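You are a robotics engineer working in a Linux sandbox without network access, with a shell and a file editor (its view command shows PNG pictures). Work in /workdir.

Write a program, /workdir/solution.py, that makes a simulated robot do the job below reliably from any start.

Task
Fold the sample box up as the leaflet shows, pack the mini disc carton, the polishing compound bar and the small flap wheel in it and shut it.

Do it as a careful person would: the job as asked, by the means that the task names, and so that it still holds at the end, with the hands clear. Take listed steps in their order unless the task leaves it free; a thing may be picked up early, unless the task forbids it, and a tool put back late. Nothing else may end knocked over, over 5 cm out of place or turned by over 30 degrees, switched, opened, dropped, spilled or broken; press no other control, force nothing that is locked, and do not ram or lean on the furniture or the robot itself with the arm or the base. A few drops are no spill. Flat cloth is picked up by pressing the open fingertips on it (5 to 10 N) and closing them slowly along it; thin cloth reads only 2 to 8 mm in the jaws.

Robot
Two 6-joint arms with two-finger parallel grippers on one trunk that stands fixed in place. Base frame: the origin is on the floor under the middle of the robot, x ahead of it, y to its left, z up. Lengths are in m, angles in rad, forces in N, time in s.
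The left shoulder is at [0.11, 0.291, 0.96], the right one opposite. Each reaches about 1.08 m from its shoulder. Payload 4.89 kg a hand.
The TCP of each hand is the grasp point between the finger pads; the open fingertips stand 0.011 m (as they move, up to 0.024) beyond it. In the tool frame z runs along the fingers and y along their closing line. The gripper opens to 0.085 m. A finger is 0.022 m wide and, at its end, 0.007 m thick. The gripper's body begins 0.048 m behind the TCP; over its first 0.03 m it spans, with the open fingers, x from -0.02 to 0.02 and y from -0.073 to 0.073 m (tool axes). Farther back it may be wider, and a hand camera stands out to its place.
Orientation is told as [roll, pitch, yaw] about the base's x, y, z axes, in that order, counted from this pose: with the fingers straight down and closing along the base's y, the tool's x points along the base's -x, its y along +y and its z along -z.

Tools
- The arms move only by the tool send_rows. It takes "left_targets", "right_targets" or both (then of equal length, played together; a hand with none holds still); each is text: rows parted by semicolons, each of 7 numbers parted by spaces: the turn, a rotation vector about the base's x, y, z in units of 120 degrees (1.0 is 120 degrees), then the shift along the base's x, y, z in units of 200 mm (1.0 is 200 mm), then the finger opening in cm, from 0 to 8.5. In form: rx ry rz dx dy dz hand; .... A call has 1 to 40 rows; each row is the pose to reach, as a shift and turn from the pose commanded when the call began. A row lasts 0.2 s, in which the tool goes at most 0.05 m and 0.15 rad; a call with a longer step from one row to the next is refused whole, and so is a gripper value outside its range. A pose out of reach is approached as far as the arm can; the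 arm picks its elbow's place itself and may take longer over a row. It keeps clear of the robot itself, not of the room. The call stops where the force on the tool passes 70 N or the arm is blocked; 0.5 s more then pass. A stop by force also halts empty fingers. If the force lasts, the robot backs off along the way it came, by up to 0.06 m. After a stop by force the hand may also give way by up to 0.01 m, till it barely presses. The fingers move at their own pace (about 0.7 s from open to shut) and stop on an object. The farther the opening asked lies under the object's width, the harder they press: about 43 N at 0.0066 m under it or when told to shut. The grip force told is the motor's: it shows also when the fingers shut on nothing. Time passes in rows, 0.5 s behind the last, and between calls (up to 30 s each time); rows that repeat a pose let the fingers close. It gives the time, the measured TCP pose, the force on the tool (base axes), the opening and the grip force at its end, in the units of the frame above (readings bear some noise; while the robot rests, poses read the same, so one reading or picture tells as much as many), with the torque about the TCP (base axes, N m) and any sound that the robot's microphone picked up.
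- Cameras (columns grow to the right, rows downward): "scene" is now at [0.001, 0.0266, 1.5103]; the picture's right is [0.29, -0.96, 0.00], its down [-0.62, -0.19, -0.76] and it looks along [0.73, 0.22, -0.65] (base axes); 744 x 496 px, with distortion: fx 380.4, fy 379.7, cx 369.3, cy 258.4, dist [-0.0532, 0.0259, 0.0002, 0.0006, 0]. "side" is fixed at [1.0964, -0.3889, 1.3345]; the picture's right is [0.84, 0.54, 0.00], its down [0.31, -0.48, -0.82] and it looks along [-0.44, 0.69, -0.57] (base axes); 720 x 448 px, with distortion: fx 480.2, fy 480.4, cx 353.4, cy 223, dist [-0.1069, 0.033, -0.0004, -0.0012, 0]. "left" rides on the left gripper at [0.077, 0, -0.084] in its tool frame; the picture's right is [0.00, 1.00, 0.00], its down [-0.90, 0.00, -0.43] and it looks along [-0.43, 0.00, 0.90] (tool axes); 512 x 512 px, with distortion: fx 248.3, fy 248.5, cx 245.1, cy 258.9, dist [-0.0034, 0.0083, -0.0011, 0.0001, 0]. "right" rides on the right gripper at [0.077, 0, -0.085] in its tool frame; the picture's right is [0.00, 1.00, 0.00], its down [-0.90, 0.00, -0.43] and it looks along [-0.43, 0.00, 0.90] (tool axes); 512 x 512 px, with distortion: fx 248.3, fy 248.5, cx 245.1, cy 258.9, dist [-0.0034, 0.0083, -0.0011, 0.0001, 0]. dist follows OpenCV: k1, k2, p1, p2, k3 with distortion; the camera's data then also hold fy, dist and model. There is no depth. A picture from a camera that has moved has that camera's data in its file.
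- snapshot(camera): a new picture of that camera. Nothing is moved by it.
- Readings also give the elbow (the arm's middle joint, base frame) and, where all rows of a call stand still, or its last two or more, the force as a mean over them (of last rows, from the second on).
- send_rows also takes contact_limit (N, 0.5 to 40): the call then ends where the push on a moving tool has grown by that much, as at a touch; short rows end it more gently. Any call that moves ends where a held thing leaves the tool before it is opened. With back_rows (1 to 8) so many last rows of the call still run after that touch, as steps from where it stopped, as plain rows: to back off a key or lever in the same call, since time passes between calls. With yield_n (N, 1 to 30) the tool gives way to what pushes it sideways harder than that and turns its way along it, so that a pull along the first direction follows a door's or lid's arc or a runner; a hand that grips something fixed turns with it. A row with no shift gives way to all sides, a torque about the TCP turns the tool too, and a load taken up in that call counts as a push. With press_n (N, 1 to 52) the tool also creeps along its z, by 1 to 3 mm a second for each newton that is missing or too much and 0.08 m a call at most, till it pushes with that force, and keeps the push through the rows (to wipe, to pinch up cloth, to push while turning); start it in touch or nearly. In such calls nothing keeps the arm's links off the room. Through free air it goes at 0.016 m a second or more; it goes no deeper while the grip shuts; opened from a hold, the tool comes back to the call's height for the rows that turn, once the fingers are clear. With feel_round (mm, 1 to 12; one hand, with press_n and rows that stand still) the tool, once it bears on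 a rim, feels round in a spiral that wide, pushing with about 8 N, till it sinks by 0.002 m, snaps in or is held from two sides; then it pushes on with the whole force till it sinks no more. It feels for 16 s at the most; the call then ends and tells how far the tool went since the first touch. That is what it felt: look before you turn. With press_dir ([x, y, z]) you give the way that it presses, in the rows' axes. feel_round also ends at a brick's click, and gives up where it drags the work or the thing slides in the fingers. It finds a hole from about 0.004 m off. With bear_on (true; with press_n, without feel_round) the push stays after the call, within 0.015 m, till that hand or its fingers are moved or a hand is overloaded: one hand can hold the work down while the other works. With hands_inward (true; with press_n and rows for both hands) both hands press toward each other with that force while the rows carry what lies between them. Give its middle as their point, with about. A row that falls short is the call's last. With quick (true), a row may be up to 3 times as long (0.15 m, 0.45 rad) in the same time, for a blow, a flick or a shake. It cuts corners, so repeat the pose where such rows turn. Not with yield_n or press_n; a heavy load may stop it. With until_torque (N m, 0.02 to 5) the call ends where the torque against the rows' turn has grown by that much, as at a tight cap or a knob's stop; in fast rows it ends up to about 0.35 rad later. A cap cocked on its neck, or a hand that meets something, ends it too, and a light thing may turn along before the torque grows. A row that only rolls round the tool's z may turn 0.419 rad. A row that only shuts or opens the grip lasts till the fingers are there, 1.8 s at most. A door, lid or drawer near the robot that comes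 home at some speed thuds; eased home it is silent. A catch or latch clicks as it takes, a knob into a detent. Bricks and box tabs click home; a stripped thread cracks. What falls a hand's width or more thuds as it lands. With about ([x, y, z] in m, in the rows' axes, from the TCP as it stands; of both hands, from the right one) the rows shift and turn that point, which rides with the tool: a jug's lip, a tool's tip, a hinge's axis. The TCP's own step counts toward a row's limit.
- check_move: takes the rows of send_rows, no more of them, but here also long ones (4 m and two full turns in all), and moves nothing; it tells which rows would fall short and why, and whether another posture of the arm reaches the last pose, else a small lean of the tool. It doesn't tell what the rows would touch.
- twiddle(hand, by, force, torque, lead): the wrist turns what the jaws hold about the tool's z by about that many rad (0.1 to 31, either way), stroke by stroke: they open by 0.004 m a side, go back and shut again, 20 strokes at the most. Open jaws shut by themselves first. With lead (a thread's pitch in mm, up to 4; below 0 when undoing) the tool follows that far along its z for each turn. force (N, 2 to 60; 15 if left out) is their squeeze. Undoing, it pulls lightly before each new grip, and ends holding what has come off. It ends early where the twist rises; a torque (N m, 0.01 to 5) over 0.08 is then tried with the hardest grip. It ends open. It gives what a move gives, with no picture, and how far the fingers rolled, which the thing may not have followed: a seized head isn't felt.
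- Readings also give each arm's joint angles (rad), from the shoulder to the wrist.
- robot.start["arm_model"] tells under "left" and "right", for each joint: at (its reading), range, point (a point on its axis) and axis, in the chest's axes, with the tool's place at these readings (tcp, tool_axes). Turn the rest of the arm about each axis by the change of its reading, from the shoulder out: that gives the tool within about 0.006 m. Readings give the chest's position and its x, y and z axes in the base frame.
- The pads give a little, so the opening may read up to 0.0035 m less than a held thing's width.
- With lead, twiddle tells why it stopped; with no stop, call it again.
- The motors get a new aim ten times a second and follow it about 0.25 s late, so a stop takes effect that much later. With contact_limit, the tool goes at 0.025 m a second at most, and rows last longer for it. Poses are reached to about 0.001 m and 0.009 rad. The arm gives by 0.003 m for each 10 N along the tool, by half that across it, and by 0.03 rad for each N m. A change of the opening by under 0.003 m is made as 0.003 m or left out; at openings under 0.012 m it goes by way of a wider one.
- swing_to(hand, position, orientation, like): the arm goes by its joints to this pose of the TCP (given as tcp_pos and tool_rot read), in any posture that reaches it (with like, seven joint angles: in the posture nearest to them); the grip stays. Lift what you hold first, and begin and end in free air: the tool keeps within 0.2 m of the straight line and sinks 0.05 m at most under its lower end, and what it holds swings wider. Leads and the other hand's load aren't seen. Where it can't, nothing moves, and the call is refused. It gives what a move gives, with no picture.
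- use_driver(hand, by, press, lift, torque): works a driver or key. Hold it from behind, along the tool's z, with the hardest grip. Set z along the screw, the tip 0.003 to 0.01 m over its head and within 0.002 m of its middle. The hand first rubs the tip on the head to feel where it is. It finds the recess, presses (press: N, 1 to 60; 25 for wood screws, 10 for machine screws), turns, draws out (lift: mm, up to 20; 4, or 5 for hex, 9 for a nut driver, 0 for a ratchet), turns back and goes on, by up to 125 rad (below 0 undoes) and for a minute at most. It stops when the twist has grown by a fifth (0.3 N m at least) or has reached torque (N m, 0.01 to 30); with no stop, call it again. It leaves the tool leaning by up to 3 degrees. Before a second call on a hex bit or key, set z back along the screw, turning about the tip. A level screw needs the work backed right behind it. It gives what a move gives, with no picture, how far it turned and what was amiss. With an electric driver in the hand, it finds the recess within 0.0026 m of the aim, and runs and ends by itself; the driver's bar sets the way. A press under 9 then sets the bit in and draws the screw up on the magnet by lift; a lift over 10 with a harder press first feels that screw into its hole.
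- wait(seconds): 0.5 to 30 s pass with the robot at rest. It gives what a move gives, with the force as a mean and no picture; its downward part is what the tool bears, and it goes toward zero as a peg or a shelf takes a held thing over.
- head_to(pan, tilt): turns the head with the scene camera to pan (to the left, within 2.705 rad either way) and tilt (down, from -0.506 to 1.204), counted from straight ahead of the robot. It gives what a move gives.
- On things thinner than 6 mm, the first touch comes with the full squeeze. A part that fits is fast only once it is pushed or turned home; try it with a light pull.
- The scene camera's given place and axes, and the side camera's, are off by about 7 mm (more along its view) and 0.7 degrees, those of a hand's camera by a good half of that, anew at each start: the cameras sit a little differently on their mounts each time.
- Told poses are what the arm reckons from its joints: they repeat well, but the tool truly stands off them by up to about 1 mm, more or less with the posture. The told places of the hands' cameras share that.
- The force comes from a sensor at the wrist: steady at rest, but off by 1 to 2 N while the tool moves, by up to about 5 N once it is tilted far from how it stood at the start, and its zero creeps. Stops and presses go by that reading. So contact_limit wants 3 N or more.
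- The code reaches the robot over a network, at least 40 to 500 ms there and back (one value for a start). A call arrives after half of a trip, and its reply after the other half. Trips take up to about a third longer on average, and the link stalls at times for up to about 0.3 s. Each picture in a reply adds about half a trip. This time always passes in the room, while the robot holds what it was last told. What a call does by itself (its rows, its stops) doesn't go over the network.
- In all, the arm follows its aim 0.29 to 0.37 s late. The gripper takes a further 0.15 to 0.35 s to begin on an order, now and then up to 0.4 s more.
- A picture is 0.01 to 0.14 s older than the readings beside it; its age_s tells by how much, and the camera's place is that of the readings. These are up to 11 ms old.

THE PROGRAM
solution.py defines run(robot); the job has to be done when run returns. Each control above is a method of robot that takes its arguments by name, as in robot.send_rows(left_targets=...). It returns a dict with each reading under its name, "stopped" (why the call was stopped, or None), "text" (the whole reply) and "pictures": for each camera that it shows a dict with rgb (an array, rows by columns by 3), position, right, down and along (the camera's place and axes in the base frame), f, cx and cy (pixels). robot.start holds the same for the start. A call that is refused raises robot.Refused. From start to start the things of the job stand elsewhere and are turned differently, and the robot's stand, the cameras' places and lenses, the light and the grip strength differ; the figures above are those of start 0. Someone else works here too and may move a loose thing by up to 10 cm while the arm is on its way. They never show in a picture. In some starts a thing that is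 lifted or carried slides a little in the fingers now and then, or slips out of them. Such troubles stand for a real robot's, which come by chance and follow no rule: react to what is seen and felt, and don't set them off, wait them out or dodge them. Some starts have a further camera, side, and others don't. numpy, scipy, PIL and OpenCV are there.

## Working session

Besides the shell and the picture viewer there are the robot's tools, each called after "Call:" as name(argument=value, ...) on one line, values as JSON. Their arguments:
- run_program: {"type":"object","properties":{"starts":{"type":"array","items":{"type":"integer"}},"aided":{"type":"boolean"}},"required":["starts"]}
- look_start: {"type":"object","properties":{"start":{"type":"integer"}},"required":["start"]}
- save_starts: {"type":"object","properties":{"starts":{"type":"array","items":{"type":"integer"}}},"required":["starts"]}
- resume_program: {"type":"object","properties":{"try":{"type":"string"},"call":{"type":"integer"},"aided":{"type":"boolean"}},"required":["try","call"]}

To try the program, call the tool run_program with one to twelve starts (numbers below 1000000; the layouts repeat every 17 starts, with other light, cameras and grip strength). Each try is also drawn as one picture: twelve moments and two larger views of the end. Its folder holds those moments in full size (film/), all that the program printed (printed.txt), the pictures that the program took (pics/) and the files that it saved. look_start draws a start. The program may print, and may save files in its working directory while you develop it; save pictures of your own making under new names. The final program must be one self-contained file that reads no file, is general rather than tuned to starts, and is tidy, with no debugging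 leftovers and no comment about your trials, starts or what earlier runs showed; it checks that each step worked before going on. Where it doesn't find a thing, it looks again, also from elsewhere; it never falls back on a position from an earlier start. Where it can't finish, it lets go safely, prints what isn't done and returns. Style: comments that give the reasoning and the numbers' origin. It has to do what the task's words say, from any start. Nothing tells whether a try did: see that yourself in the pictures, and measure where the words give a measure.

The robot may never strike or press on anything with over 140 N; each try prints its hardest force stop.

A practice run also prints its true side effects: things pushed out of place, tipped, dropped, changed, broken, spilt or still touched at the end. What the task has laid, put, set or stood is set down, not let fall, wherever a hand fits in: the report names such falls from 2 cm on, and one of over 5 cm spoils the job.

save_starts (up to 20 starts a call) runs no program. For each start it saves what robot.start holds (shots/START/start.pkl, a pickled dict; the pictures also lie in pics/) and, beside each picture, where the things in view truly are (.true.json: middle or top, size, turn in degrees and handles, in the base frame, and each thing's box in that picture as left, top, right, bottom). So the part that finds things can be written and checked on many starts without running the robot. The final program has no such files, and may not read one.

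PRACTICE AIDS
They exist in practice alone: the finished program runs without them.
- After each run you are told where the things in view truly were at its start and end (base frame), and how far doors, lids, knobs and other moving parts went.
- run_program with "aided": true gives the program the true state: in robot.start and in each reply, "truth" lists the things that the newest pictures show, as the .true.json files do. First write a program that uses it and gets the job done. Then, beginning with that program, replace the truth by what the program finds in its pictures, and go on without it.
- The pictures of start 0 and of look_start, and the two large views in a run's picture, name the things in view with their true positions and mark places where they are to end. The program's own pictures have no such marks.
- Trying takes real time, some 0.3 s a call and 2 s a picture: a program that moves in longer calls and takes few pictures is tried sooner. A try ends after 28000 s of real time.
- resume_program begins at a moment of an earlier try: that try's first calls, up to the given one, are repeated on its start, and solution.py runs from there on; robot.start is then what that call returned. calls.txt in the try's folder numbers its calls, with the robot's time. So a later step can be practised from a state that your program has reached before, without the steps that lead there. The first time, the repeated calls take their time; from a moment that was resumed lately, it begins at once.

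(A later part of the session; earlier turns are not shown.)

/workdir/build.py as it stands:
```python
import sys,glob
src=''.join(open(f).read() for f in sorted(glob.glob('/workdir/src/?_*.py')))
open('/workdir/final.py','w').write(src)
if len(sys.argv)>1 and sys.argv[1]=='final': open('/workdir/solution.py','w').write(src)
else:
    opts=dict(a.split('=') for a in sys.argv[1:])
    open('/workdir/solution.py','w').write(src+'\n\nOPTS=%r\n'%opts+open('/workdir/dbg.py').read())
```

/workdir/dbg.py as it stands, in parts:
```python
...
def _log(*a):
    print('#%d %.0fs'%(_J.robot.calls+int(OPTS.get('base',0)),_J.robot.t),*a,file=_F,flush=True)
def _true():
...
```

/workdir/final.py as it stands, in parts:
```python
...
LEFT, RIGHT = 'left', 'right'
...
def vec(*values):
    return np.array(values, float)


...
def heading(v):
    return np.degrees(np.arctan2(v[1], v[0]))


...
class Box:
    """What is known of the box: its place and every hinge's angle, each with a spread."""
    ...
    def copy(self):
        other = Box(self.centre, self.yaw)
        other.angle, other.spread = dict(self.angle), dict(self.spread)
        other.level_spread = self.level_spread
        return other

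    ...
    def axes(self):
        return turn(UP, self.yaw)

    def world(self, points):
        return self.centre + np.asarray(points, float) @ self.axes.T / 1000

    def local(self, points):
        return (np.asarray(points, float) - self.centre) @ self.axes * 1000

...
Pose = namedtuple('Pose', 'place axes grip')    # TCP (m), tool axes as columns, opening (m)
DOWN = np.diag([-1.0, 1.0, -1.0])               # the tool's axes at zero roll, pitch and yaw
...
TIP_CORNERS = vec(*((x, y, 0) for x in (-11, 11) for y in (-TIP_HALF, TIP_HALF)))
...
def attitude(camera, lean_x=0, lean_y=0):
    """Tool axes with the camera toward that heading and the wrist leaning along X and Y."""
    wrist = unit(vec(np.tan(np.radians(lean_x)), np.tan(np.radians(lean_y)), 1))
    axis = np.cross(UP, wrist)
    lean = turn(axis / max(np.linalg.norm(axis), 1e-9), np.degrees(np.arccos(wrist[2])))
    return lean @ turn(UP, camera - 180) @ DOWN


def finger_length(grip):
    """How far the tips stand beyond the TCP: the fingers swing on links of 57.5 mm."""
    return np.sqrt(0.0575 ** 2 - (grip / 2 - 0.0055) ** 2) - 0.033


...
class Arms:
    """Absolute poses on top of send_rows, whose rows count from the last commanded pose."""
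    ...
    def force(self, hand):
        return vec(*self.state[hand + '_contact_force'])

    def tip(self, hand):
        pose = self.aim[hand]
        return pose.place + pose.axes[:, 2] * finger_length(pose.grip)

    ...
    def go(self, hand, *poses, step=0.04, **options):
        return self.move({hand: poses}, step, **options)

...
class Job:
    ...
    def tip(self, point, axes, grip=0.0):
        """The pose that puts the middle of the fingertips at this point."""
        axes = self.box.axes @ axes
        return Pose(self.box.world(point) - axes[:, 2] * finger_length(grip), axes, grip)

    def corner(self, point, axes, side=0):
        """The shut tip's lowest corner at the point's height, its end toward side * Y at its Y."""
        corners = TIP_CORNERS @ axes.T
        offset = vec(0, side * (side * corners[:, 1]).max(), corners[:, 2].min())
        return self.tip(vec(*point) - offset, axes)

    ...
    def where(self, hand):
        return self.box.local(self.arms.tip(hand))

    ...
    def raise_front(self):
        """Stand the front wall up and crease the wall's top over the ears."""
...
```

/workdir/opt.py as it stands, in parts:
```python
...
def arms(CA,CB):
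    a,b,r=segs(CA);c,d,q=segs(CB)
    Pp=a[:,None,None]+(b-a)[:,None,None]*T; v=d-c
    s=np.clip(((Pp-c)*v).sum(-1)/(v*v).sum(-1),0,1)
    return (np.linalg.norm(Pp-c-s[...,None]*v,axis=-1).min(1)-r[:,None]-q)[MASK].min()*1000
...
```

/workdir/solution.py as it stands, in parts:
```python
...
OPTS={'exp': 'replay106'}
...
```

Call:
resume_program(try="064_start106", call=180, aided=true)

```text
start 106: the program crashed; ended at 416 s after 11 calls; force stops 0; side effects: sample box is still touched; sample box inner is still touched; picture: runs/068_start106/film.png
truly, at the start (base frame, m): sample box middle [0.817, -0.115, 0.741], turned 14.0 degrees; mini disc carton middle [0.731, -0.478, 0.75], turned -128.0 degrees; sample box inside top [0.817, -0.113, 0.743], turned 14.0 degrees; polishing compound bar middle [0.805, -0.389, 0.75], turned -166.0 degrees; small flap wheel middle [1.003, -0.396, 0.75], turned -159.0 degrees; sample box left lid wing middle [0.661, 0.076, 0.741], turned to 0.0 degrees (shut 90.0, open 0.0); sample box left back ear middle [0.677, -0.034, 0.741], turned to 0.0 degrees (shut 90.0, open 0.0); sample box lid middle [0.765, 0.098, 0.741], turned to 0.0 degrees (shut 90.0, open 0.0); sample box back wall middle [0.791, -0.006, 0.741], turned to -0.0 degrees (shut 90.0, open 0.0); sample box lid flap middle [0.741, 0.197, 0.741], turned to 0.0 degrees (shut 90.0, open 0.0); sample box left side middle [0.703, -0.143, 0.741], turned to 0.0 degrees (shut 90.0, open 0.0); sample box right lid wing middle [0.868, 0.126, 0.741], turned to 0.0 degrees (shut 90.0, open 0.0); sample box right back ear middle [0.904, 0.021, 0.741], turned to 0.0 degrees (shut 90.0, open 0.0); sample box left front ear middle [0.73,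 -0.252, 0.741], turned to -0.0 degrees (shut 90.0, open 0.0); sample box right side middle [0.931, -0.087, 0.741], turned to 0.0 degrees (shut 90.0, open 0.0); sample box front wall middle [0.844, -0.224, 0.741], turned to -0.0 degrees (shut 90.0, open 0.0)
truly, at the end (base frame, m): sample box middle [0.665, 0.112, 0.742], turned 1.0 degrees; mini disc carton middle [0.731, -0.478, 0.75], turned -128.0 degrees; sample box inside top [0.665, 0.114, 0.744], turned 1.0 degrees; polishing compound bar middle [0.805, -0.389, 0.75], turned -166.0 degrees; small flap wheel middle [1.003, -0.396, 0.75], turned -159.0 degrees; sample box inner wall middle [0.666, 0.033, 0.772], turned to 117.9 degrees (shut 90.0, open 0.0); sample box front wall middle [0.666, 0.026, 0.769], turned to 90.3 degrees (shut 90.0, open 0.0); sample box wall top middle [0.666, 0.03, 0.796], turned to 61.7 degrees (shut 90.0, open 0.0); sample box back wall middle [0.663, 0.225, 0.742], turned to 1.2 degrees (shut 90.0, open 0.0); sample box left front ear middle [0.603, 0.028, 0.77], turned to 89.8 degrees (shut 90.0, open 0.0); sample box right back ear middle [0.727, 0.198, 0.768], turned to 88.1 degrees (shut 90.0, open 0.0); sample box left back ear middle [0.599, 0.195, 0.768], turned to 88.8 degrees (shut 90.0, open 0.0); sample box left side middle [0.572, 0.111, 0.768], turned to 88.1 degrees (shut 90.0, open 0.0); sample box right side middle [0.757, 0.115, 0.768], turned to 88.1 degrees (shut 90.0, open 0.0); sample box lid middle [0.661, 0.332, 0.742], turned to -0.7 degrees (shut 90.0, open 0.0); sample box right lid wing middle [0.767, 0.337, 0.742], turned to 0.3 degrees (shut 90.0, open 0.0)
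truly, parts that move: sample box left lid wing turns from 90 (shut) to 0 (open) degrees: 0 at the start, 0 to 0.7 on the way, 0.6 at the end; sample box left back ear turns from 90 (shut) to 0 (open) degrees: 0 at the start, -49.4 to 149.7 on the way, 88.8 at the end; sample box lid turns from 90 (shut) to 0 (open) degrees: 0 at the start, -0.7 to 0 on the way, -0.7 at the end; sample box back wall turns from 90 (shut) to 0 (open) degrees: -0 at the start, -0 to 1.2 on the way, 1.2 at the end; sample box lid flap turns from 90 (shut) to 0 (open) degrees: 0 at the start, 0 to 0.5 on the way, 0.4 at the end; sample box left side turns from 90 (shut) to 0 (open) degrees: 0 at the start, -0.8 to 152.1 on the way, 88.1 at the end; sample box right lid wing turns from 90 (shut) to 0 (open) degrees: 0 at the start, 0 to 0.4 on the way, 0.3 at the end; sample box right back ear turns from 90 (shut) to 0 (open) degrees: 0 at the start, -39 to 149.1 on the way, 88.1 at the end
[ 2.  33.2 -2.6]
start box [665.4 119.1 740. ] 1.08 ABC [90.1, 65.7, 114.2, 89.7, 89.7, 88.2, 88.2] tip x -0.0 y -78.9 z 6.7 F [ 3. 33. -3.] [ -2. -14.  51.] []
push0 box [665.4 117.6 740. ] 0.98 ABC [90.1, 65.0, 114.9, 89.7, 89.7, 88.2, 88.2] tip x -0.2 y -78.7 z 6.9 F [ 3. 37. -3.] [ -2. -18.  51.] []
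push1 box [665.3 116.7 740. ] 1.16 ABC [90.2, 64.2, 115.6, 89.7, 89.7, 88.2, 88.1] tip x -0.6 y -79.0 z 7.1 F [ 4. 39. -4.] [ -2. -20.  51.] []
push2 box [665.1 115.6 740. ] 1.19 ABC [90.2, 63.4, 116.4, 89.7, 89.7, 88.1, 88.1] tip x -0.1 y -78.7 z 7.4 F [ 4. 42. -5.] [ -2. -24.  51.] []
push3 box [665.  114.4 740. ] 1.17 ABC [90.3, 62.5, 117.1, 89.8, 89.8, 88.1, 88.1] tip x -0.2 y -78.6 z 7.3 F [ 4. 44. -5.] [ -3. -26.  51.] []
push4 box [664.6 112.6 740. ] 1.0 ABC [90.3, 61.8, 117.9, 89.8, 89.8, 88.1, 88.1] tip x 0.0 y -79.0 z 7.3 F [ 4. 45. -5.] [ -3. -27.  51.] []
Traceback (most recent call last):
  File "solution.py", line 1626, in run
    _LAST.clear(); _log('END',_state()); _F.close(); pickle.dump(_DATA,open('data.pkl','wb'))
                              ~~~~~~^^
  File "solution.py", line 1566, in _state
    return 'err %s %.1f y%.1f | '%(np.round(t.local(b.centre),1).tolist(),wrap(b.yaw-t.yaw),wrap(t.yaw-_J.table.yaw))+' '.join('%s=%.0f'%(_AB.get(n) or ''.join(w[0] for w in n.split()),a) for n,a in t.angle.items() if abs(a)>1.5 and abs(a-_LAST.get(n,0))>1.5 and not _LAST.__setitem__(n,a))
                                                                                                       ^^^^^^^^^^^^
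AttributeError: 'NoneType' object has no attribute 'yaw'
```

```bash
cd /workdir; sed -i "s/wrap(t.yaw-_J.table.yaw))/wrap(t.yaw-(_J.table.yaw if _J.table else 0)))/" dbg.py; cat >> exp.py <<'E'

def shower(j):
    a=j.arms
    for h in a.aim: a.aim[h]=a.aim[h]._replace(grip=0.0)
    def show(tag,setbox=False):
        heard=[l[:24] for l in a.state['text'].split('\n') if l.startswith('heard')]
        for cam in('side','scene','right'):
            try: j.robot.snapshot(camera=cam)
            except Exception: continue
            t=_true()
            if t and np.isfinite(t.angle['inner wall']): break
        t=_true()
        if not t: print(tag,'no truth'); return
        if setbox: j.box=t.copy()
        pose=Pose(vec(*a.state['right_tcp_pos']),Rotation.from_euler('xyz',a.state['right_tool_rot']).as_matrix()@DOWN,0)
        c=t.local(pose.place+pose.axes[:,2]*finger_length(0))+TIP_CORNERS@(t.axes.T@pose.axes).T
        _log(tag,'dY%.1f'%j.box.local(t.centre)[1],'ABC',[t.angle[n] for n in('front wall','wall top','inner wall','back wall')],'tip y %.1f z %.1f'%(c[:,1].min(),c[:,2].min()),'F',np.round(a.force(RIGHT)@t.axes)[1:],*heard)
    return show
def wipe(j):
    a=j.arms; show=shower(j); show('start',True)
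    for dy,dz in eval(OPTS['way']):
        txt=' '.join('%.5f'%v for v in(0,0,0,*(j.box.axes@vec(0,dy/1000,dz/1000))/0.2,0))
        a.state=j.robot.send_rows(right_targets=txt); show('%s %s'%(dy,dz))
E
python3 build.py exp=wipe "way=[(0,-2),(0,-2),(0,-2),(0,-2),(4,0),(4,0),(4,0),(4,0),(4,0),(8,2),(10,3)]"
```

```text
(no output)
```

Call:
resume_program(try="064_start106", call=180, aided=true)

```text
start 106: the program ran to its end; ended at 422 s after 23 calls; force stops 0; side effects: sample box is still touched; sample box inner is still touched; picture: runs/069_start106/film.png
truly, at the start (base frame, m): sample box middle [0.817, -0.115, 0.741], turned 14.0 degrees; mini disc carton middle [0.731, -0.478, 0.75], turned -128.0 degrees; sample box inside top [0.817, -0.113, 0.743], turned 14.0 degrees; polishing compound bar middle [0.805, -0.389, 0.75], turned -166.0 degrees; small flap wheel middle [1.003, -0.396, 0.75], turned -159.0 degrees; sample box left lid wing middle [0.661, 0.076, 0.741], turned to 0.0 degrees (shut 90.0, open 0.0); sample box left back ear middle [0.677, -0.034, 0.741], turned to 0.0 degrees (shut 90.0, open 0.0); sample box lid middle [0.765, 0.098, 0.741], turned to 0.0 degrees (shut 90.0, open 0.0); sample box back wall middle [0.791, -0.006, 0.741], turned to -0.0 degrees (shut 90.0, open 0.0); sample box lid flap middle [0.741, 0.197, 0.741], turned to 0.0 degrees (shut 90.0, open 0.0); sample box left side middle [0.703, -0.143, 0.741], turned to 0.0 degrees (shut 90.0, open 0.0); sample box right lid wing middle [0.868, 0.126, 0.741], turned to 0.0 degrees (shut 90.0, open 0.0); sample box right back ear middle [0.904, 0.021, 0.741], turned to 0.0 degrees (shut 90.0, open 0.0); sample box left front ear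 middle [0.73, -0.252, 0.741], turned to -0.0 degrees (shut 90.0, open 0.0); sample box right side middle [0.931, -0.087, 0.741], turned to 0.0 degrees (shut 90.0, open 0.0); sample box front wall middle [0.844, -0.224, 0.741], turned to -0.0 degrees (shut 90.0, open 0.0)
truly, at the end (base frame, m): sample box middle [0.666, 0.12, 0.741], turned 1.0 degrees; mini disc carton middle [0.731, -0.478, 0.75], turned -128.0 degrees; sample box inside top [0.665, 0.121, 0.743], turned 1.0 degrees; polishing compound bar middle [0.805, -0.389, 0.75], turned -166.0 degrees; small flap wheel middle [1.003, -0.396, 0.75], turned -159.0 degrees; sample box inner wall middle [0.667, 0.051, 0.778], turned to 92.8 degrees (shut 90.0, open 0.0); sample box back wall middle [0.663, 0.232, 0.742], turned to 0.6 degrees (shut 90.0, open 0.0); sample box front wall middle [0.667, 0.032, 0.767], turned to 86.4 degrees (shut 90.0, open 0.0); sample box wall top middle [0.667, 0.033, 0.795], turned to 49.9 degrees (shut 90.0, open 0.0); sample box right back ear middle [0.728, 0.205, 0.768], turned to 88.1 degrees (shut 90.0, open 0.0); sample box left back ear middle [0.6, 0.202, 0.768], turned to 88.8 degrees (shut 90.0, open 0.0); sample box left front ear middle [0.604, 0.035, 0.768], turned to 89.3 degrees (shut 90.0, open 0.0); sample box right front ear middle [0.73, 0.038, 0.768], turned to 89.3 degrees (shut 90.0, open 0.0); sample box left side middle [0.573, 0.118, 0.767], turned to 88.2 degrees (shut 90.0, open 0.0); sample box right side middle [0.758, 0.122, 0.767], turned to 88.1 degrees (shut 90.0, open 0.0); sample box lid middle [0.661, 0.339, 0.742], turned to -0.6 degrees (shut 90.0, open 0.0)
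truly, parts that move: sample box left lid wing turns from 90 (shut) to 0 (open) degrees: 0 at the start, 0 to 0 on the way, 0 at the end; sample box left back ear turns from 90 (shut) to 0 (open) degrees: 0 at the start, 0 to 88.8 on the way, 88.8 at the end; sample box lid turns from 90 (shut) to 0 (open) degrees: 0 at the start, -0.7 to 0 on the way, -0.6 at the end; sample box back wall turns from 90 (shut) to 0 (open) degrees: -0 at the start, -0 to 1.1 on the way, 0.6 at the end; sample box lid flap turns from 90 (shut) to 0 (open) degrees: 0 at the start, 0 to 0 on the way, 0 at the end; sample box left side turns from 90 (shut) to 0 (open) degrees: 0 at the start, 0 to 88.2 on the way, 88.2 at the end; sample box right lid wing turns from 90 (shut) to 0 (open) degrees: 0 at the start, 0 to 0 on the way, 0 at the end; sample box right back ear turns from 90 (shut) to 0 (open) degrees: 0 at the start, 0 to 88.1 on the way, 88.1 at the end
```

```bash
cd /workdir; cat $(ls -d runs/* | tail -1)/log.txt
```

```text
#1 0s start dY0.0 ABC [90.1, 65.7, 114.2, 1.1] tip y -78.9 z 6.7 F [33. -3.]
#3 412s 0 -2 dY-0.5 ABC [90.2, 65.1, 114.7, 1.1] tip y -79.2 z 5.7 F [32. -0.]
#5 413s 0 -2 dY-0.8 ABC [90.2, 64.9, 114.9, 1.1] tip y -79.3 z 5.6 F [31.  0.]
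#7 414s 0 -2 dY-1.0 ABC [90.2, 64.9, 115.0, 1.1] tip y -79.2 z 5.6 F [28.  1.]
#9 415s 0 -2 dY-1.0 ABC [90.2, 64.9, 114.9, 1.1] tip y -79.0 z 5.8 F [27.  5.]
#11 416s 4 0 dY-1.0 ABC [90.2, 65.0, 114.8, 0.8] tip y -79.0 z 5.7 F [17.  7.]
#13 417s 4 0 dY-1.0 ABC [90.2, 65.1, 114.7, 0.7] tip y -78.9 z 3.3 F [8. 5.]
#15 418s 4 0 dY-0.8 ABC [90.1, 63.7, 114.5, 0.6] tip y -77.2 z 2.2 F [-0.  2.]
#17 419s 4 0 dY-0.3 ABC [89.8, 62.0, 112.0, 0.6] tip y -73.9 z 1.7 F [-1.  3.]
#19 420s 4 0 dY0.2 ABC [89.4, 60.4, 109.4, 0.6] tip y -71.1 z 1.6 F [-1.  4.]
#21 421s 8 2 dY0.3 ABC [88.5, 56.4, 102.8, 0.6] tip y -63.0 z 2.6 F [0. 1.]
#23 422s 10 3 dY0.7 ABC [86.4, 49.9, 92.8, 0.6] tip y -52.5 z 6.3 F [0. 0.]
#23 422s END err [-0.2, -0.7, 0.0] -0.0 y1.1 | A=86 B=50 C=93 ns=88 nfe=89 nbe=89 fs=88 ffe=89 fbe=88
```

```bash
cd /workdir; cat >> exp.py <<'E'

def frame_from(j,point,angles,side):
    "the program's box estimate, from the pose that it last commanded"
    pose=j.arms.aim[RIGHT]; axes=attitude(*angles)
    R=pose.axes@axes.T; j.box=Box((0,0,0),heading(R[:,0]))
    j.box.centre=pose.place-j.corner(point,axes,side).place
def slide1(j):
    a=j.arms; show=shower(j); frame_from(j,(0,-125,85),(270,-18,6),-1); est=j.box.copy()
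    j.robot.snapshot(camera='side'); t=_true(); _log('est in true',t.local(est.centre).round(1),round(est.yaw-t.yaw,1))
    axes=attitude(270,-18,6); dy,dz=eval(OPTS.get('off','0,0'))
    path=eval(OPTS['path']) if 'path' in OPTS else ((-110, 72), (-95, 63), (-82, 57), (-70, 48), (-60, 37), (-54, 27), (-54, 17),
                (-58, 9), (-63, 5), (-68, 5), (-73, 6), (-78, 7), (-83, 8), (-88, 9), (-92, 9.5),(-96, 10),(-60,14))
    show('start')
    for y,z in path:
        a.go(RIGHT,j.corner((0,y+dy,z+dz),axes,-1),step=0.004); show('%s %s'%(y,z))
E
python3 build.py exp=slide1
```

```text
(no output)
```

Call:
resume_program(try="064_start106", call=172, aided=true)

```text
start 106: the program ran to its end; ended at 421 s after 36 calls; force stops 0; side effects: sample box is still touched; sample box inner is still touched; picture: runs/070_start106/film.png
truly, at the start (base frame, m): sample box middle [0.817, -0.115, 0.741], turned 14.0 degrees; mini disc carton middle [0.731, -0.478, 0.75], turned -128.0 degrees; sample box inside top [0.817, -0.113, 0.743], turned 14.0 degrees; polishing compound bar middle [0.805, -0.389, 0.75], turned -166.0 degrees; small flap wheel middle [1.003, -0.396, 0.75], turned -159.0 degrees; sample box left lid wing middle [0.661, 0.076, 0.741], turned to 0.0 degrees (shut 90.0, open 0.0); sample box left back ear middle [0.677, -0.034, 0.741], turned to 0.0 degrees (shut 90.0, open 0.0); sample box lid middle [0.765, 0.098, 0.741], turned to 0.0 degrees (shut 90.0, open 0.0); sample box back wall middle [0.791, -0.006, 0.741], turned to -0.0 degrees (shut 90.0, open 0.0); sample box lid flap middle [0.741, 0.197, 0.741], turned to 0.0 degrees (shut 90.0, open 0.0); sample box left side middle [0.703, -0.143, 0.741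], turned to 0.0 degrees (shut 90.0, open 0.0); sample box right lid wing middle [0.868, 0.126, 0.741], turned to 0.0 degrees (shut 90.0, open 0.0); sample box right back ear middle [0.904, 0.021, 0.741], turned to 0.0 degrees (shut 90.0, open 0.0); sample box left front ear middle [0.73, -0.252, 0.741], turned to -0.0 degrees (shut 90.0, open 0.0); sample box right side middle [0.931, -0.087, 0.741], turned to 0.0 degrees (shut 90.0, open 0.0); sample box front wall middle [0.844, -0.224, 0.741], turned to -0.0 degrees (shut 90.0, open 0.0)
truly, at the end (base frame, m): sample box middle [0.665, 0.119, 0.741], turned 1.0 degrees; mini disc carton middle [0.731, -0.478, 0.75], turned -128.0 degrees; sample box inside top [0.665, 0.121, 0.743], turned 1.0 degrees; polishing compound bar middle [0.805, -0.389, 0.75], turned -166.0 degrees; small flap wheel middle [1.003, -0.396, 0.75], turned -159.0 degrees; sample box inner wall middle [0.667, 0.05, 0.776], turned to 96.5 degrees (shut 90.0, open 0.0); sample box back wall middle [0.663, 0.232, 0.742], turned to 0.6 degrees (shut 90.0, open 0.0); sample box wall top middle [0.667, 0.033, 0.795], turned to 52.0 degrees (shut 90.0, open 0.0); sample box front wall middle [0.667, 0.032, 0.767], turned to 87.4 degrees (shut 90.0, open 0.0); sample box right back ear middle [0.728, 0.205, 0.768], turned to 88.0 degrees (shut 90.0, open 0.0); sample box left back ear middle [0.6, 0.202, 0.768], turned to 88.8 degrees (shut 90.0, open 0.0); sample box left front ear middle [0.604, 0.035, 0.768], turned to 89.4 degrees (shut 90.0, open 0.0); sample box left side middle [0.573, 0.118, 0.767], turned to 88.1 degrees (shut 90.0, open 0.0); sample box right side middle [0.758, 0.121, 0.767], turned to 88.0 degrees (shut 90.0, open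 0.0); sample box lid middle [0.661, 0.339, 0.742], turned to -0.7 degrees (shut 90.0, open 0.0); sample box right lid wing middle [0.768, 0.344, 0.742], turned to 0.3 degrees (shut 90.0, open 0.0)
truly, parts that move: sample box left lid wing turns from 90 (shut) to 0 (open) degrees: 0 at the start, 0 to 0.7 on the way, 0.6 at the end; sample box left back ear turns from 90 (shut) to 0 (open) degrees: 0 at the start, -49.4 to 149.7 on the way, 88.8 at the end; sample box lid turns from 90 (shut) to 0 (open) degrees: 0 at the start, -0.7 to 0 on the way, -0.7 at the end; sample box back wall turns from 90 (shut) to 0 (open) degrees: -0 at the start, -0 to 1.2 on the way, 0.6 at the end; sample box lid flap turns from 90 (shut) to 0 (open) degrees: 0 at the start, 0 to 0.5 on the way, 0.4 at the end; sample box left side turns from 90 (shut) to 0 (open) degrees: 0 at the start, -0.8 to 152.1 on the way, 88.1 at the end; sample box right lid wing turns from 90 (shut) to 0 (open) degrees: 0 at the start, 0 to 0.4 on the way, 0.3 at the end; sample box right back ear turns from 90 (shut) to 0 (open) degrees: 0 at the start, -39 to 149.1 on the way, 88 at the end
```

```bash
cd /workdir; cat $(ls -d runs/* | tail -1)/log.txt
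```

```text
#1 0s est in true [ 0.3 -0.6 -1.2] 0.2
#2 0s start dY0.6 ABC [50.6, 35.1, 43.1, 0.6] tip y -125.4 z 83.8 F [-1.  1.]
#4 397s -110 72 dY0.6 ABC [51.6, 41.0, 50.0, 0.6] tip y -110.6 z 71.4 F [-1.  1.]
#6 399s -95 63 dY0.6 ABC [59.8, 47.7, 57.3, 0.6] tip y -96.4 z 62.1 F [-2.  2.]
#8 401s -82 57 dY0.6 ABC [72.1, 49.6, 58.7, 0.6] tip y -83.1 z 55.9 F [-1.  2.]
#10 403s -70 48 dY0.6 ABC [84.7, 56.4, 60.1, 0.6] tip y -71.0 z 48.7 F [-1.  4.]
#12 404s -60 37 dY0.6 ABC [86.5, 60.5, 68.3, 0.6] tip y -60.3 z 37.9 F [0. 3.]
#14 406s -54 27 dY0.6 ABC [86.7, 62.1, 74.1, 0.6] tip y -54.7 z 27.3 F [-0.  3.]
#16 407s -54 17 dY0.6 ABC [87.7, 64.6, 81.2, 0.6] tip y -54.7 z 16.6 F [0. 2.]
#18 408s -58 9 dY0.4 ABC [88.3, 64.6, 89.9, 0.6] tip y -58.1 z 8.3 F [2. 2.]
#20 410s -63 5 dY0.4 ABC [88.7, 64.6, 96.1, 0.6] tip y -63.1 z 4.2 F [3. 0.]
#22 411s -68 5 dY0.4 ABC [89.0, 64.6, 101.8, 0.6] tip y -67.8 z 2.8 F [3. 0.]
#24 412s -73 6 dY0.4 ABC [89.5, 64.8, 107.9, 0.7] tip y -72.8 z 3.8 F [ 3. -0.]
#26 414s -78 7 dY0.4 ABC [90.2, 65.1, 113.9, 0.7] tip y -78.2 z 5.1 F [2. 0.]
#28 415s -83 8 dY0.2 ABC [90.2, 65.0, 114.8, 0.9] tip y -78.9 z 5.9 F [13.  0.]
#30 416s -88 9 dY-1.6 ABC [90.2, 64.7, 115.1, 1.2] tip y -78.8 z 6.8 F [22. -5.]
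#32 417s -92 9.5 dY-3.7 ABC [90.2, 64.2, 115.6, 1.2] tip y -79.0 z 6.8 F [28. -5.]
#34 418s -96 10 dY-6.2 ABC [90.2, 63.5, 116.2, 1.2] tip y -78.8 z 6.7 F [34. -6.]
#36 421s -60 14 dY-5.4 ABC [87.4, 52.0, 96.5, 0.6] tip y -55.1 z 13.0 F [0. 1.]
#36 421s END err [0.3, 5.4, -1.2] 0.6 y1.0 | A=87 B=52 C=96 ns=88 nfe=89 nbe=89 fs=88 ffe=89 fbe=88
```

```bash
cd /workdir; sed -n 148,170p runs/064_start106/calls.txt | awk '{printf "%s:%s:%s ", $1,$2,substr($4,1,4)}'; echo; grep -h -B3 "raise_front" runs/061_start*/log.txt | grep "lift_edge\|dwell" | cut -c1-150; cat >> exp.py <<'E'

def raise1(j):
    a=j.arms; show=shower(j); axes=attitude(180,-18,0)
    pose=a.aim[RIGHT]; R=pose.axes@axes.T; j.box=Box((0,0,0),heading(R[:,0]))
    j.box.centre=pose.place-j.tip((0,-141-61-6.5,12),axes).place
    est=j.box.copy(); j.robot.snapshot(camera='side'); t=_true(); _log('est in true',t.local(est.centre).round(1),round(est.yaw-t.yaw,1))
    dy,dz=eval(OPTS.get('off','0,0')); j.box.centre=j.box.world((0,dy,dz))
    j.approach=lambda *x:None
    mv=Arms.move
    def move(s,paths,step=0.04,**k):
        if len(paths)==1 and not k and len(paths[RIGHT])>3 and OPTS.get('split','1')=='1' and step!=0.04:
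            P=paths[RIGHT]
            for i in range(0,len(P),2): r=mv(s,{RIGHT:P[i:i+2]},step); show('.')
            return r
        r=mv(s,paths,step,**k); show('%s'%j.where(RIGHT).round(0)[1:]); return r
    Arms.move=move
    j.raise_front(); show('end')
E
sed -i "s/c\[:,1\].min(),c\[:,2\].min()),'F',np.round(a.force(RIGHT)@t.axes)\[1:\],\*heard)/c[:,1].min(),c[:,2].min()),'ears',t.angle['near front ear'],t.angle['far front ear'],'F',np.round(a.force(RIGHT)@t.axes)[1:],*heard)/" exp.py; python3 build.py exp=raise1
```

```text
148:347.4:send 149:347.5:snap 150:349.6:send 151:351.9:send 152:354.6:send 153:357.3:send 154:357.3:snap 155:359.0:send 156:360.9:send 157:363.7:send 158:365.4:send 159:366.5:send 160:368.4:send 161:371.4:send 162:373.9:send 163:375.6:send 164:377.1:send 165:378.7:send 166:379.8:send 167:386.4:wait 168:389.1:send 169:389.1:snap 170:393.5:send 
#193 441s lift_edge right 53 14 ->   err [0.4, 0.4, -0.5] -0.5 y-0.6 | B=4 C=13 
#201 461s   dwell [[-5.0, 1.0, 49.0], [0.0, 1.0, 8.0]] err [0.2, 0.4, -0.5] -0.3 y-0.8 | A=90 B=98 C=28 ns=90 nfe=90 fs=90 ffe=90
#159 364s lift_edge right 53 14 ->   err [-2.3, 0.0, -0.9] 0.4 y0.5 | B=4 C=12 
#167 383s   dwell [[-5.0, 2.0, 50.0], [0.0, -0.0, 10.0]] err [-2.5, -0.3, -0.9] 0.6 y0.3 | A=90 B=98 C=28 ns=90 fs=90 ffe=90
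#159 375s lift_edge right 53 14 ->   err [-2.2, -0.7, -1.0] 0.4 y-1.2 | C=15 
#167 395s   dwell [[-5.0, -1.0, 48.0], [1.0, 2.0, 9.0]] err [-3.0, -0.7, -1.0] 0.4 y-1.3 | A=89 B=98 C=33 ns=90 fs=90 ffe=90
#159 409s lift_edge right 53 14 ->   err [-0.7, -0.4, -1.5] -0.1 y0.2 | B=2 C=14 
#167 431s   dwell [[-8.0, 2.0, 49.0], [2.0, 2.0, 10.0]] err [-1.6, -0.4, -1.5] -0.0 y0.2 | A=90 B=98 C=31 ns=90 nfe=90 fs=90 ffe=90
#185 480s lift_edge right 53 14 ->   err [-1.3, -1.6, -1.1] 0.3 y-0.2 | B=5 C=12 
#193 502s   dwell [[-4.0, 0.0, 48.0], [0.0, 1.0, 13.0]] err [-2.3, -2.0, -1.1] 0.3 y-0.2 | A=90 B=99 C=29 ns=91 fs=91 ffe=90
#185 432s lift_edge right 53 14 ->   err [0.2, -1.7, -0.5] -0.5 y1.3 | B=2 C=14 
#193 452s   dwell [[-4.0, 1.0, 48.0], [-0.0, 1.0, 10.0]] err [-0.5, -2.0, -0.5] -0.6 y1.3 | A=90 B=98 C=31 ns=90 nfe=90 fs=90 ffe=90
#164 426s lift_edge right 53 14 ->   err [-1.1, -1.5, -1.0] 0.3 y-0.2 | B=3 C=13 
#172 448s   dwell [[-3.0, -1.0, 48.0], [-0.0, 2.0, 12.0]] err [-1.7, -1.7, -1.0] 0.6 y-0.5 | A=90 B=98 C=31 ns=90 nfe=90 fs=90
#159 384s lift_edge right 53 14 ->   err [-0.1, -2.0, -0.8] -0.3 y-0.4 | B=4 C=12 
#167 405s   dwell [[-8.0, -2.0, 47.0], [-0.0, 1.0, 12.0]] err [-0.4, -2.3, -0.8] -0.2 y-0.5 | A=90 B=99 C=29 ns=91 nfe=90 fs=91 ffe=90
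#185 499s lift_edge right 53 14 ->   err [-0.5, -2.9, -0.8] -0.1 y0.5 | B=3 C=15 
#193 522s   dwell [[-3.0, -0.0, 49.0], [0.0, 3.0, 11.0]] err [-0.8, -2.8, -0.8] 0.2 y0.2 | A=90 B=98 C=32 ns=90 fs=90
#172 454s lift_edge right 53 14 ->   err [-0.4, -2.3, -1.0] -0.2 y0.1 | B=5 C=11 
#180 476s   dwell [[-3.0, -1.0, 49.0], [1.0, 1.0, 12.0]] err [-0.9, -2.5, -1.0] -0.3 y0.2 | A=90 B=99 C=28 ns=91 nfe=90 fs=90 ffe=90
#188 452s lift_edge right 53 14 ->   err [0.0, -1.1, -1.3] -0.1 y0.4 | B=3 C=13 
#196 473s   dwell [[-5.0, -1.0, 48.0], [-0.0, 2.0, 13.0]] err [-0.3, -0.9, -1.3] 0.0 y0.3 | A=90 B=98 C=31 ns=90 nfe=90 fs=90 ffe=90
#172 400s lift_edge right 53 14 ->   err [-1.6, -1.6, -1.4] -0.3 y0.7 | B=2 C=14 
#180 420s   dwell [[-5.0, -0.0, 48.0], [0.0, 2.0, 11.0]] err [-2.0, -1.6, -1.4] -0.2 y0.5 | A=90 B=98 C=32 ns=90 nfe=90 fs=90
```

Call:
resume_program(try="064_start106", call=155, aided=true)

```text
start 106: the program ran to its end; ended at 397 s after 41 calls; force stops 0; side effects: sample box is still touched; picture: runs/071_start106/film.png
truly, at the start (base frame, m): sample box middle [0.817, -0.115, 0.741], turned 14.0 degrees; mini disc carton middle [0.731, -0.478, 0.75], turned -128.0 degrees; sample box inside top [0.817, -0.113, 0.743], turned 14.0 degrees; polishing compound bar middle [0.805, -0.389, 0.75], turned -166.0 degrees; small flap wheel middle [1.003, -0.396, 0.75], turned -159.0 degrees; sample box left lid wing middle [0.661, 0.076, 0.741], turned to 0.0 degrees (shut 90.0, open 0.0); sample box left back ear middle [0.677, -0.034, 0.741], turned to 0.0 degrees (shut 90.0, open 0.0); sample box lid middle [0.765, 0.098, 0.741], turned to 0.0 degrees (shut 90.0, open 0.0); sample box back wall middle [0.791, -0.006, 0.741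], turned to -0.0 degrees (shut 90.0, open 0.0); sample box lid flap middle [0.741, 0.197, 0.741], turned to 0.0 degrees (shut 90.0, open 0.0); sample box left side middle [0.703, -0.143, 0.741], turned to 0.0 degrees (shut 90.0, open 0.0); sample box right lid wing middle [0.868, 0.126, 0.741], turned to 0.0 degrees (shut 90.0, open 0.0); sample box right back ear middle [0.904, 0.021, 0.741], turned to 0.0 degrees (shut 90.0, open 0.0); sample box left front ear middle [0.73, -0.252, 0.741], turned to -0.0 degrees (shut 90.0, open 0.0); sample box right side middle [0.931, -0.087, 0.741], turned to 0.0 degrees (shut 90.0, open 0.0); sample box front wall middle [0.844, -0.224, 0.741], turned to -0.0 degrees (shut 90.0, open 0.0)
truly, at the end (base frame, m): sample box middle [0.666, 0.126, 0.741], turned 1.0 degrees; mini disc carton middle [0.731, -0.478, 0.75], turned -128.0 degrees; sample box inside top [0.666, 0.127, 0.743], turned 1.0 degrees; polishing compound bar middle [0.805, -0.389, 0.75], turned -166.0 degrees; small flap wheel middle [1.003, -0.396, 0.75], turned -159.0 degrees; sample box back wall middle [0.663, 0.238, 0.742], turned to 0.6 degrees (shut 90.0, open 0.0); sample box right back ear middle [0.727, 0.211, 0.767], turned to 88.1 degrees (shut 90.0, open 0.0); sample box left back ear middle [0.6, 0.208, 0.767], turned to 88.8 degrees (shut 90.0, open 0.0); sample box inner wall middle [0.668, 0.023, 0.808], turned to 29.0 degrees (shut 90.0, open 0.0); sample box wall top middle [0.669, 0.007, 0.784], turned to 47.9 degrees (shut 90.0, open 0.0); sample box right side middle [0.758, 0.128, 0.767], turned to 88.7 degrees (shut 90.0, open 0.0); sample box left side middle [0.574, 0.123, 0.767], turned to 88.8 degrees (shut 90.0, open 0.0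); sample box front wall middle [0.668, 0.023, 0.761], turned to 50.6 degrees (shut 90.0, open 0.0); sample box lid middle [0.66, 0.345, 0.742], turned to -0.6 degrees (shut 90.0, open 0.0); sample box left front ear middle [0.605, 0.04, 0.768], turned to 87.6 degrees (shut 90.0, open 0.0); sample box right front ear middle [0.731, 0.043, 0.768], turned to 87.9 degrees (shut 90.0, open 0.0)
truly, parts that move: sample box left lid wing turns from 90 (shut) to 0 (open) degrees: 0 at the start, 0 to 0.7 on the way, 0.6 at the end; sample box left back ear turns from 90 (shut) to 0 (open) degrees: 0 at the start, -49.4 to 149.7 on the way, 88.8 at the end; sample box lid turns from 90 (shut) to 0 (open) degrees: 0 at the start, -0.6 to 0 on the way, -0.6 at the end; sample box back wall turns from 90 (shut) to 0 (open) degrees: -0 at the start, -0 to 0.6 on the way, 0.6 at the end; sample box lid flap turns from 90 (shut) to 0 (open) degrees: 0 at the start, 0 to 0.5 on the way, 0.4 at the end; sample box left side turns from 90 (shut) to 0 (open) degrees: 0 at the start, -0.8 to 152.1 on the way, 88.8 at the end; sample box right lid wing turns from 90 (shut) to 0 (open) degrees: 0 at the start, 0 to 0.4 on the way, 0.3 at the end; sample box right back ear turns from 90 (shut) to 0 (open) degrees: 0 at the start, -39 to 149.1 on the way, 88.1 at the end
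```

```bash
cd /workdir; cat $(ls -d runs/* | tail -1)/log.txt
```

```text
#1 0s est in true [ 0.7  0.7 -0.7] 0.1
#3 360s [-208.   12.] dY-0.7 ABC [0.0, -0.0, -0.0, 0.5] tip y -214.4 z 7.8 ears 87.6 87.8 F [-1. -0.]
#5 362s [-208.    4.] dY-0.7 ABC [0.0, -0.0, -0.0, 0.5] tip y -214.4 z -0.1 ears 87.6 87.8 F [0. 1.]
#7 365s [-208.    4.] dY-0.2 ABC [-0.0, 0.0, -0.0, 0.5] tip y -204.5 z -0.2 ears 87.6 87.8 F [-15.   2.]
#9 367s [-178.   41.] dY0.2 ABC [-0.1, 17.4, 36.3, 0.5] tip y -183.6 z 40.3 ears 87.6 87.8 F [-12.   9.]
#11 368s [-212.   43.] dY0.2 ABC [0.5, 3.6, 13.3, 0.5] tip y -213.8 z 38.6 ears 87.6 87.8 F [-1.  0.]
#11 368s lift_edge right ->   err [0.1, -0.2, -0.7] -0.0 y1.5 | B=4 C=13 ns=84 nfe=88 nbe=89 fs=81 ffe=88 fbe=88 
#13 370s [-198.    5.] dY0.2 ABC [-0.1, 3.9, 14.8, 0.5] tip y -209.9 z 1.3 ears 87.6 87.8 F [-12.   3.]
#15 371s . dY0.3 ABC [-0.1, 9.5, 25.5, 0.5] tip y -204.1 z 14.4 ears 87.6 87.8 F [-11.   5.]
#17 373s . dY0.3 ABC [8.2, 13.8, 29.3, 0.5] tip y -194.1 z 33.5 ears 87.6 87.8 F [-5.  0.]
#19 374s . dY0.3 ABC [20.1, 14.9, 30.3, 0.6] tip y -180.3 z 54.5 ears 87.6 87.8 F [-4. -0.]
#21 375s . dY0.3 ABC [36.2, 15.3, 30.7, 0.6] tip y -158.5 z 73.2 ears 87.6 87.8 F [-3.  0.]
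#23 376s . dY0.3 ABC [55.7, 13.4, 27.4, 0.6] tip y -132.5 z 86.7 ears 87.6 87.8 F [-3.  1.]
#25 377s . dY0.3 ABC [64.0, 13.1, 26.9, 0.6] tip y -118.8 z 89.7 ears 87.6 87.8 F [-3. -0.]
#27 380s [-84.  82.] dY0.3 ABC [86.6, 10.2, 23.5, 0.6] tip y -91.5 z 79.0 ears 89.0 88.9 F [-2.  2.]
#29 382s [-73.  71.] dY0.3 ABC [91.7, 17.1, 30.3, 0.6] tip y -81.1 z 69.8 ears 103.5 99.2 F [-4.  7.]
#31 384s [-68.  59.] dY0.3 ABC [91.0, 47.5, 34.1, 0.6] tip y -74.2 z 59.7 ears 96.5 97.2 F [-1. 11.]
#33 385s [-66.  47.] dY0.3 ABC [91.0, 58.7, 38.1, 0.6] tip y -73.3 z 55.1 ears 97.0 97.0 F [-4. 23.]
#35 386s [-64.  41.] dY0.3 ABC [87.6, 80.8, 58.7, 0.6] tip y -70.2 z 41.4 ears 89.4 89.4 F [2. 7.]
#36 393s   dwell [[-4.0, 3.0, 49.0], [1.0, 2.0, 7.0]] err [-0.8, -0.3, -0.7] -0.1 y1.6 | A=88 B=85 C=54 ns=89 nfe=89 fs=89 ffe=89
#38 395s . dY0.3 ABC [60.2, 54.6, 32.6, 0.6] tip y -75.5 z 79.5 ears 87.6 87.9 F [-1.  0.]
#40 397s . dY0.3 ABC [50.6, 47.9, 29.0, 0.6] tip y -143.4 z 124.8 ears 87.6 87.9 F [-1.  0.]
#40 397s raise_front ->   err [-0.8, -0.3, -0.7] -0.1 y1.6 | A=51 B=48 C=29 nfe=88 
#41 397s end dY0.3 ABC [50.6, 47.9, 29.0, 0.6] tip y -143.4 z 124.8 ears 87.6 87.9 F [-1.  0.]
#41 397s END err [-0.8, -0.3, -0.7] -0.1 y1.6 | A=51 B=48 C=29 ns=89 nfe=88 nbe=89 fs=89 ffe=88 fbe=88
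```

```bash
cd /workdir; ls; wc -l src/*.py
```

```text
__pycache__
build.py
cam.py
crop.py
dbg.py
dev.py
dry.py
e1.py
exp.py
final.py
fold.py
geo.py
keep
kin.py
lay.py
lib.py
montage.py
opt.py
opt2.py
opt3.py
opt4.py
pics
pv.py
reg.py
runs
shots
solution.py
src
stages.py
start0
sub.py
t1.py
t2.py
t3.py
t4.py
tfb.py
tidy1.py
tidy2.py
tidy3.py
tint.py
tl.py
tm.py
ts.py
tv.py
tview.py
v
  169 src/a_base.py
  277 src/b_view.py
   83 src/c_items.py
  146 src/d_arms.py
  538 src/e_job.py
  313 src/f_pack.py
 1526 total
```

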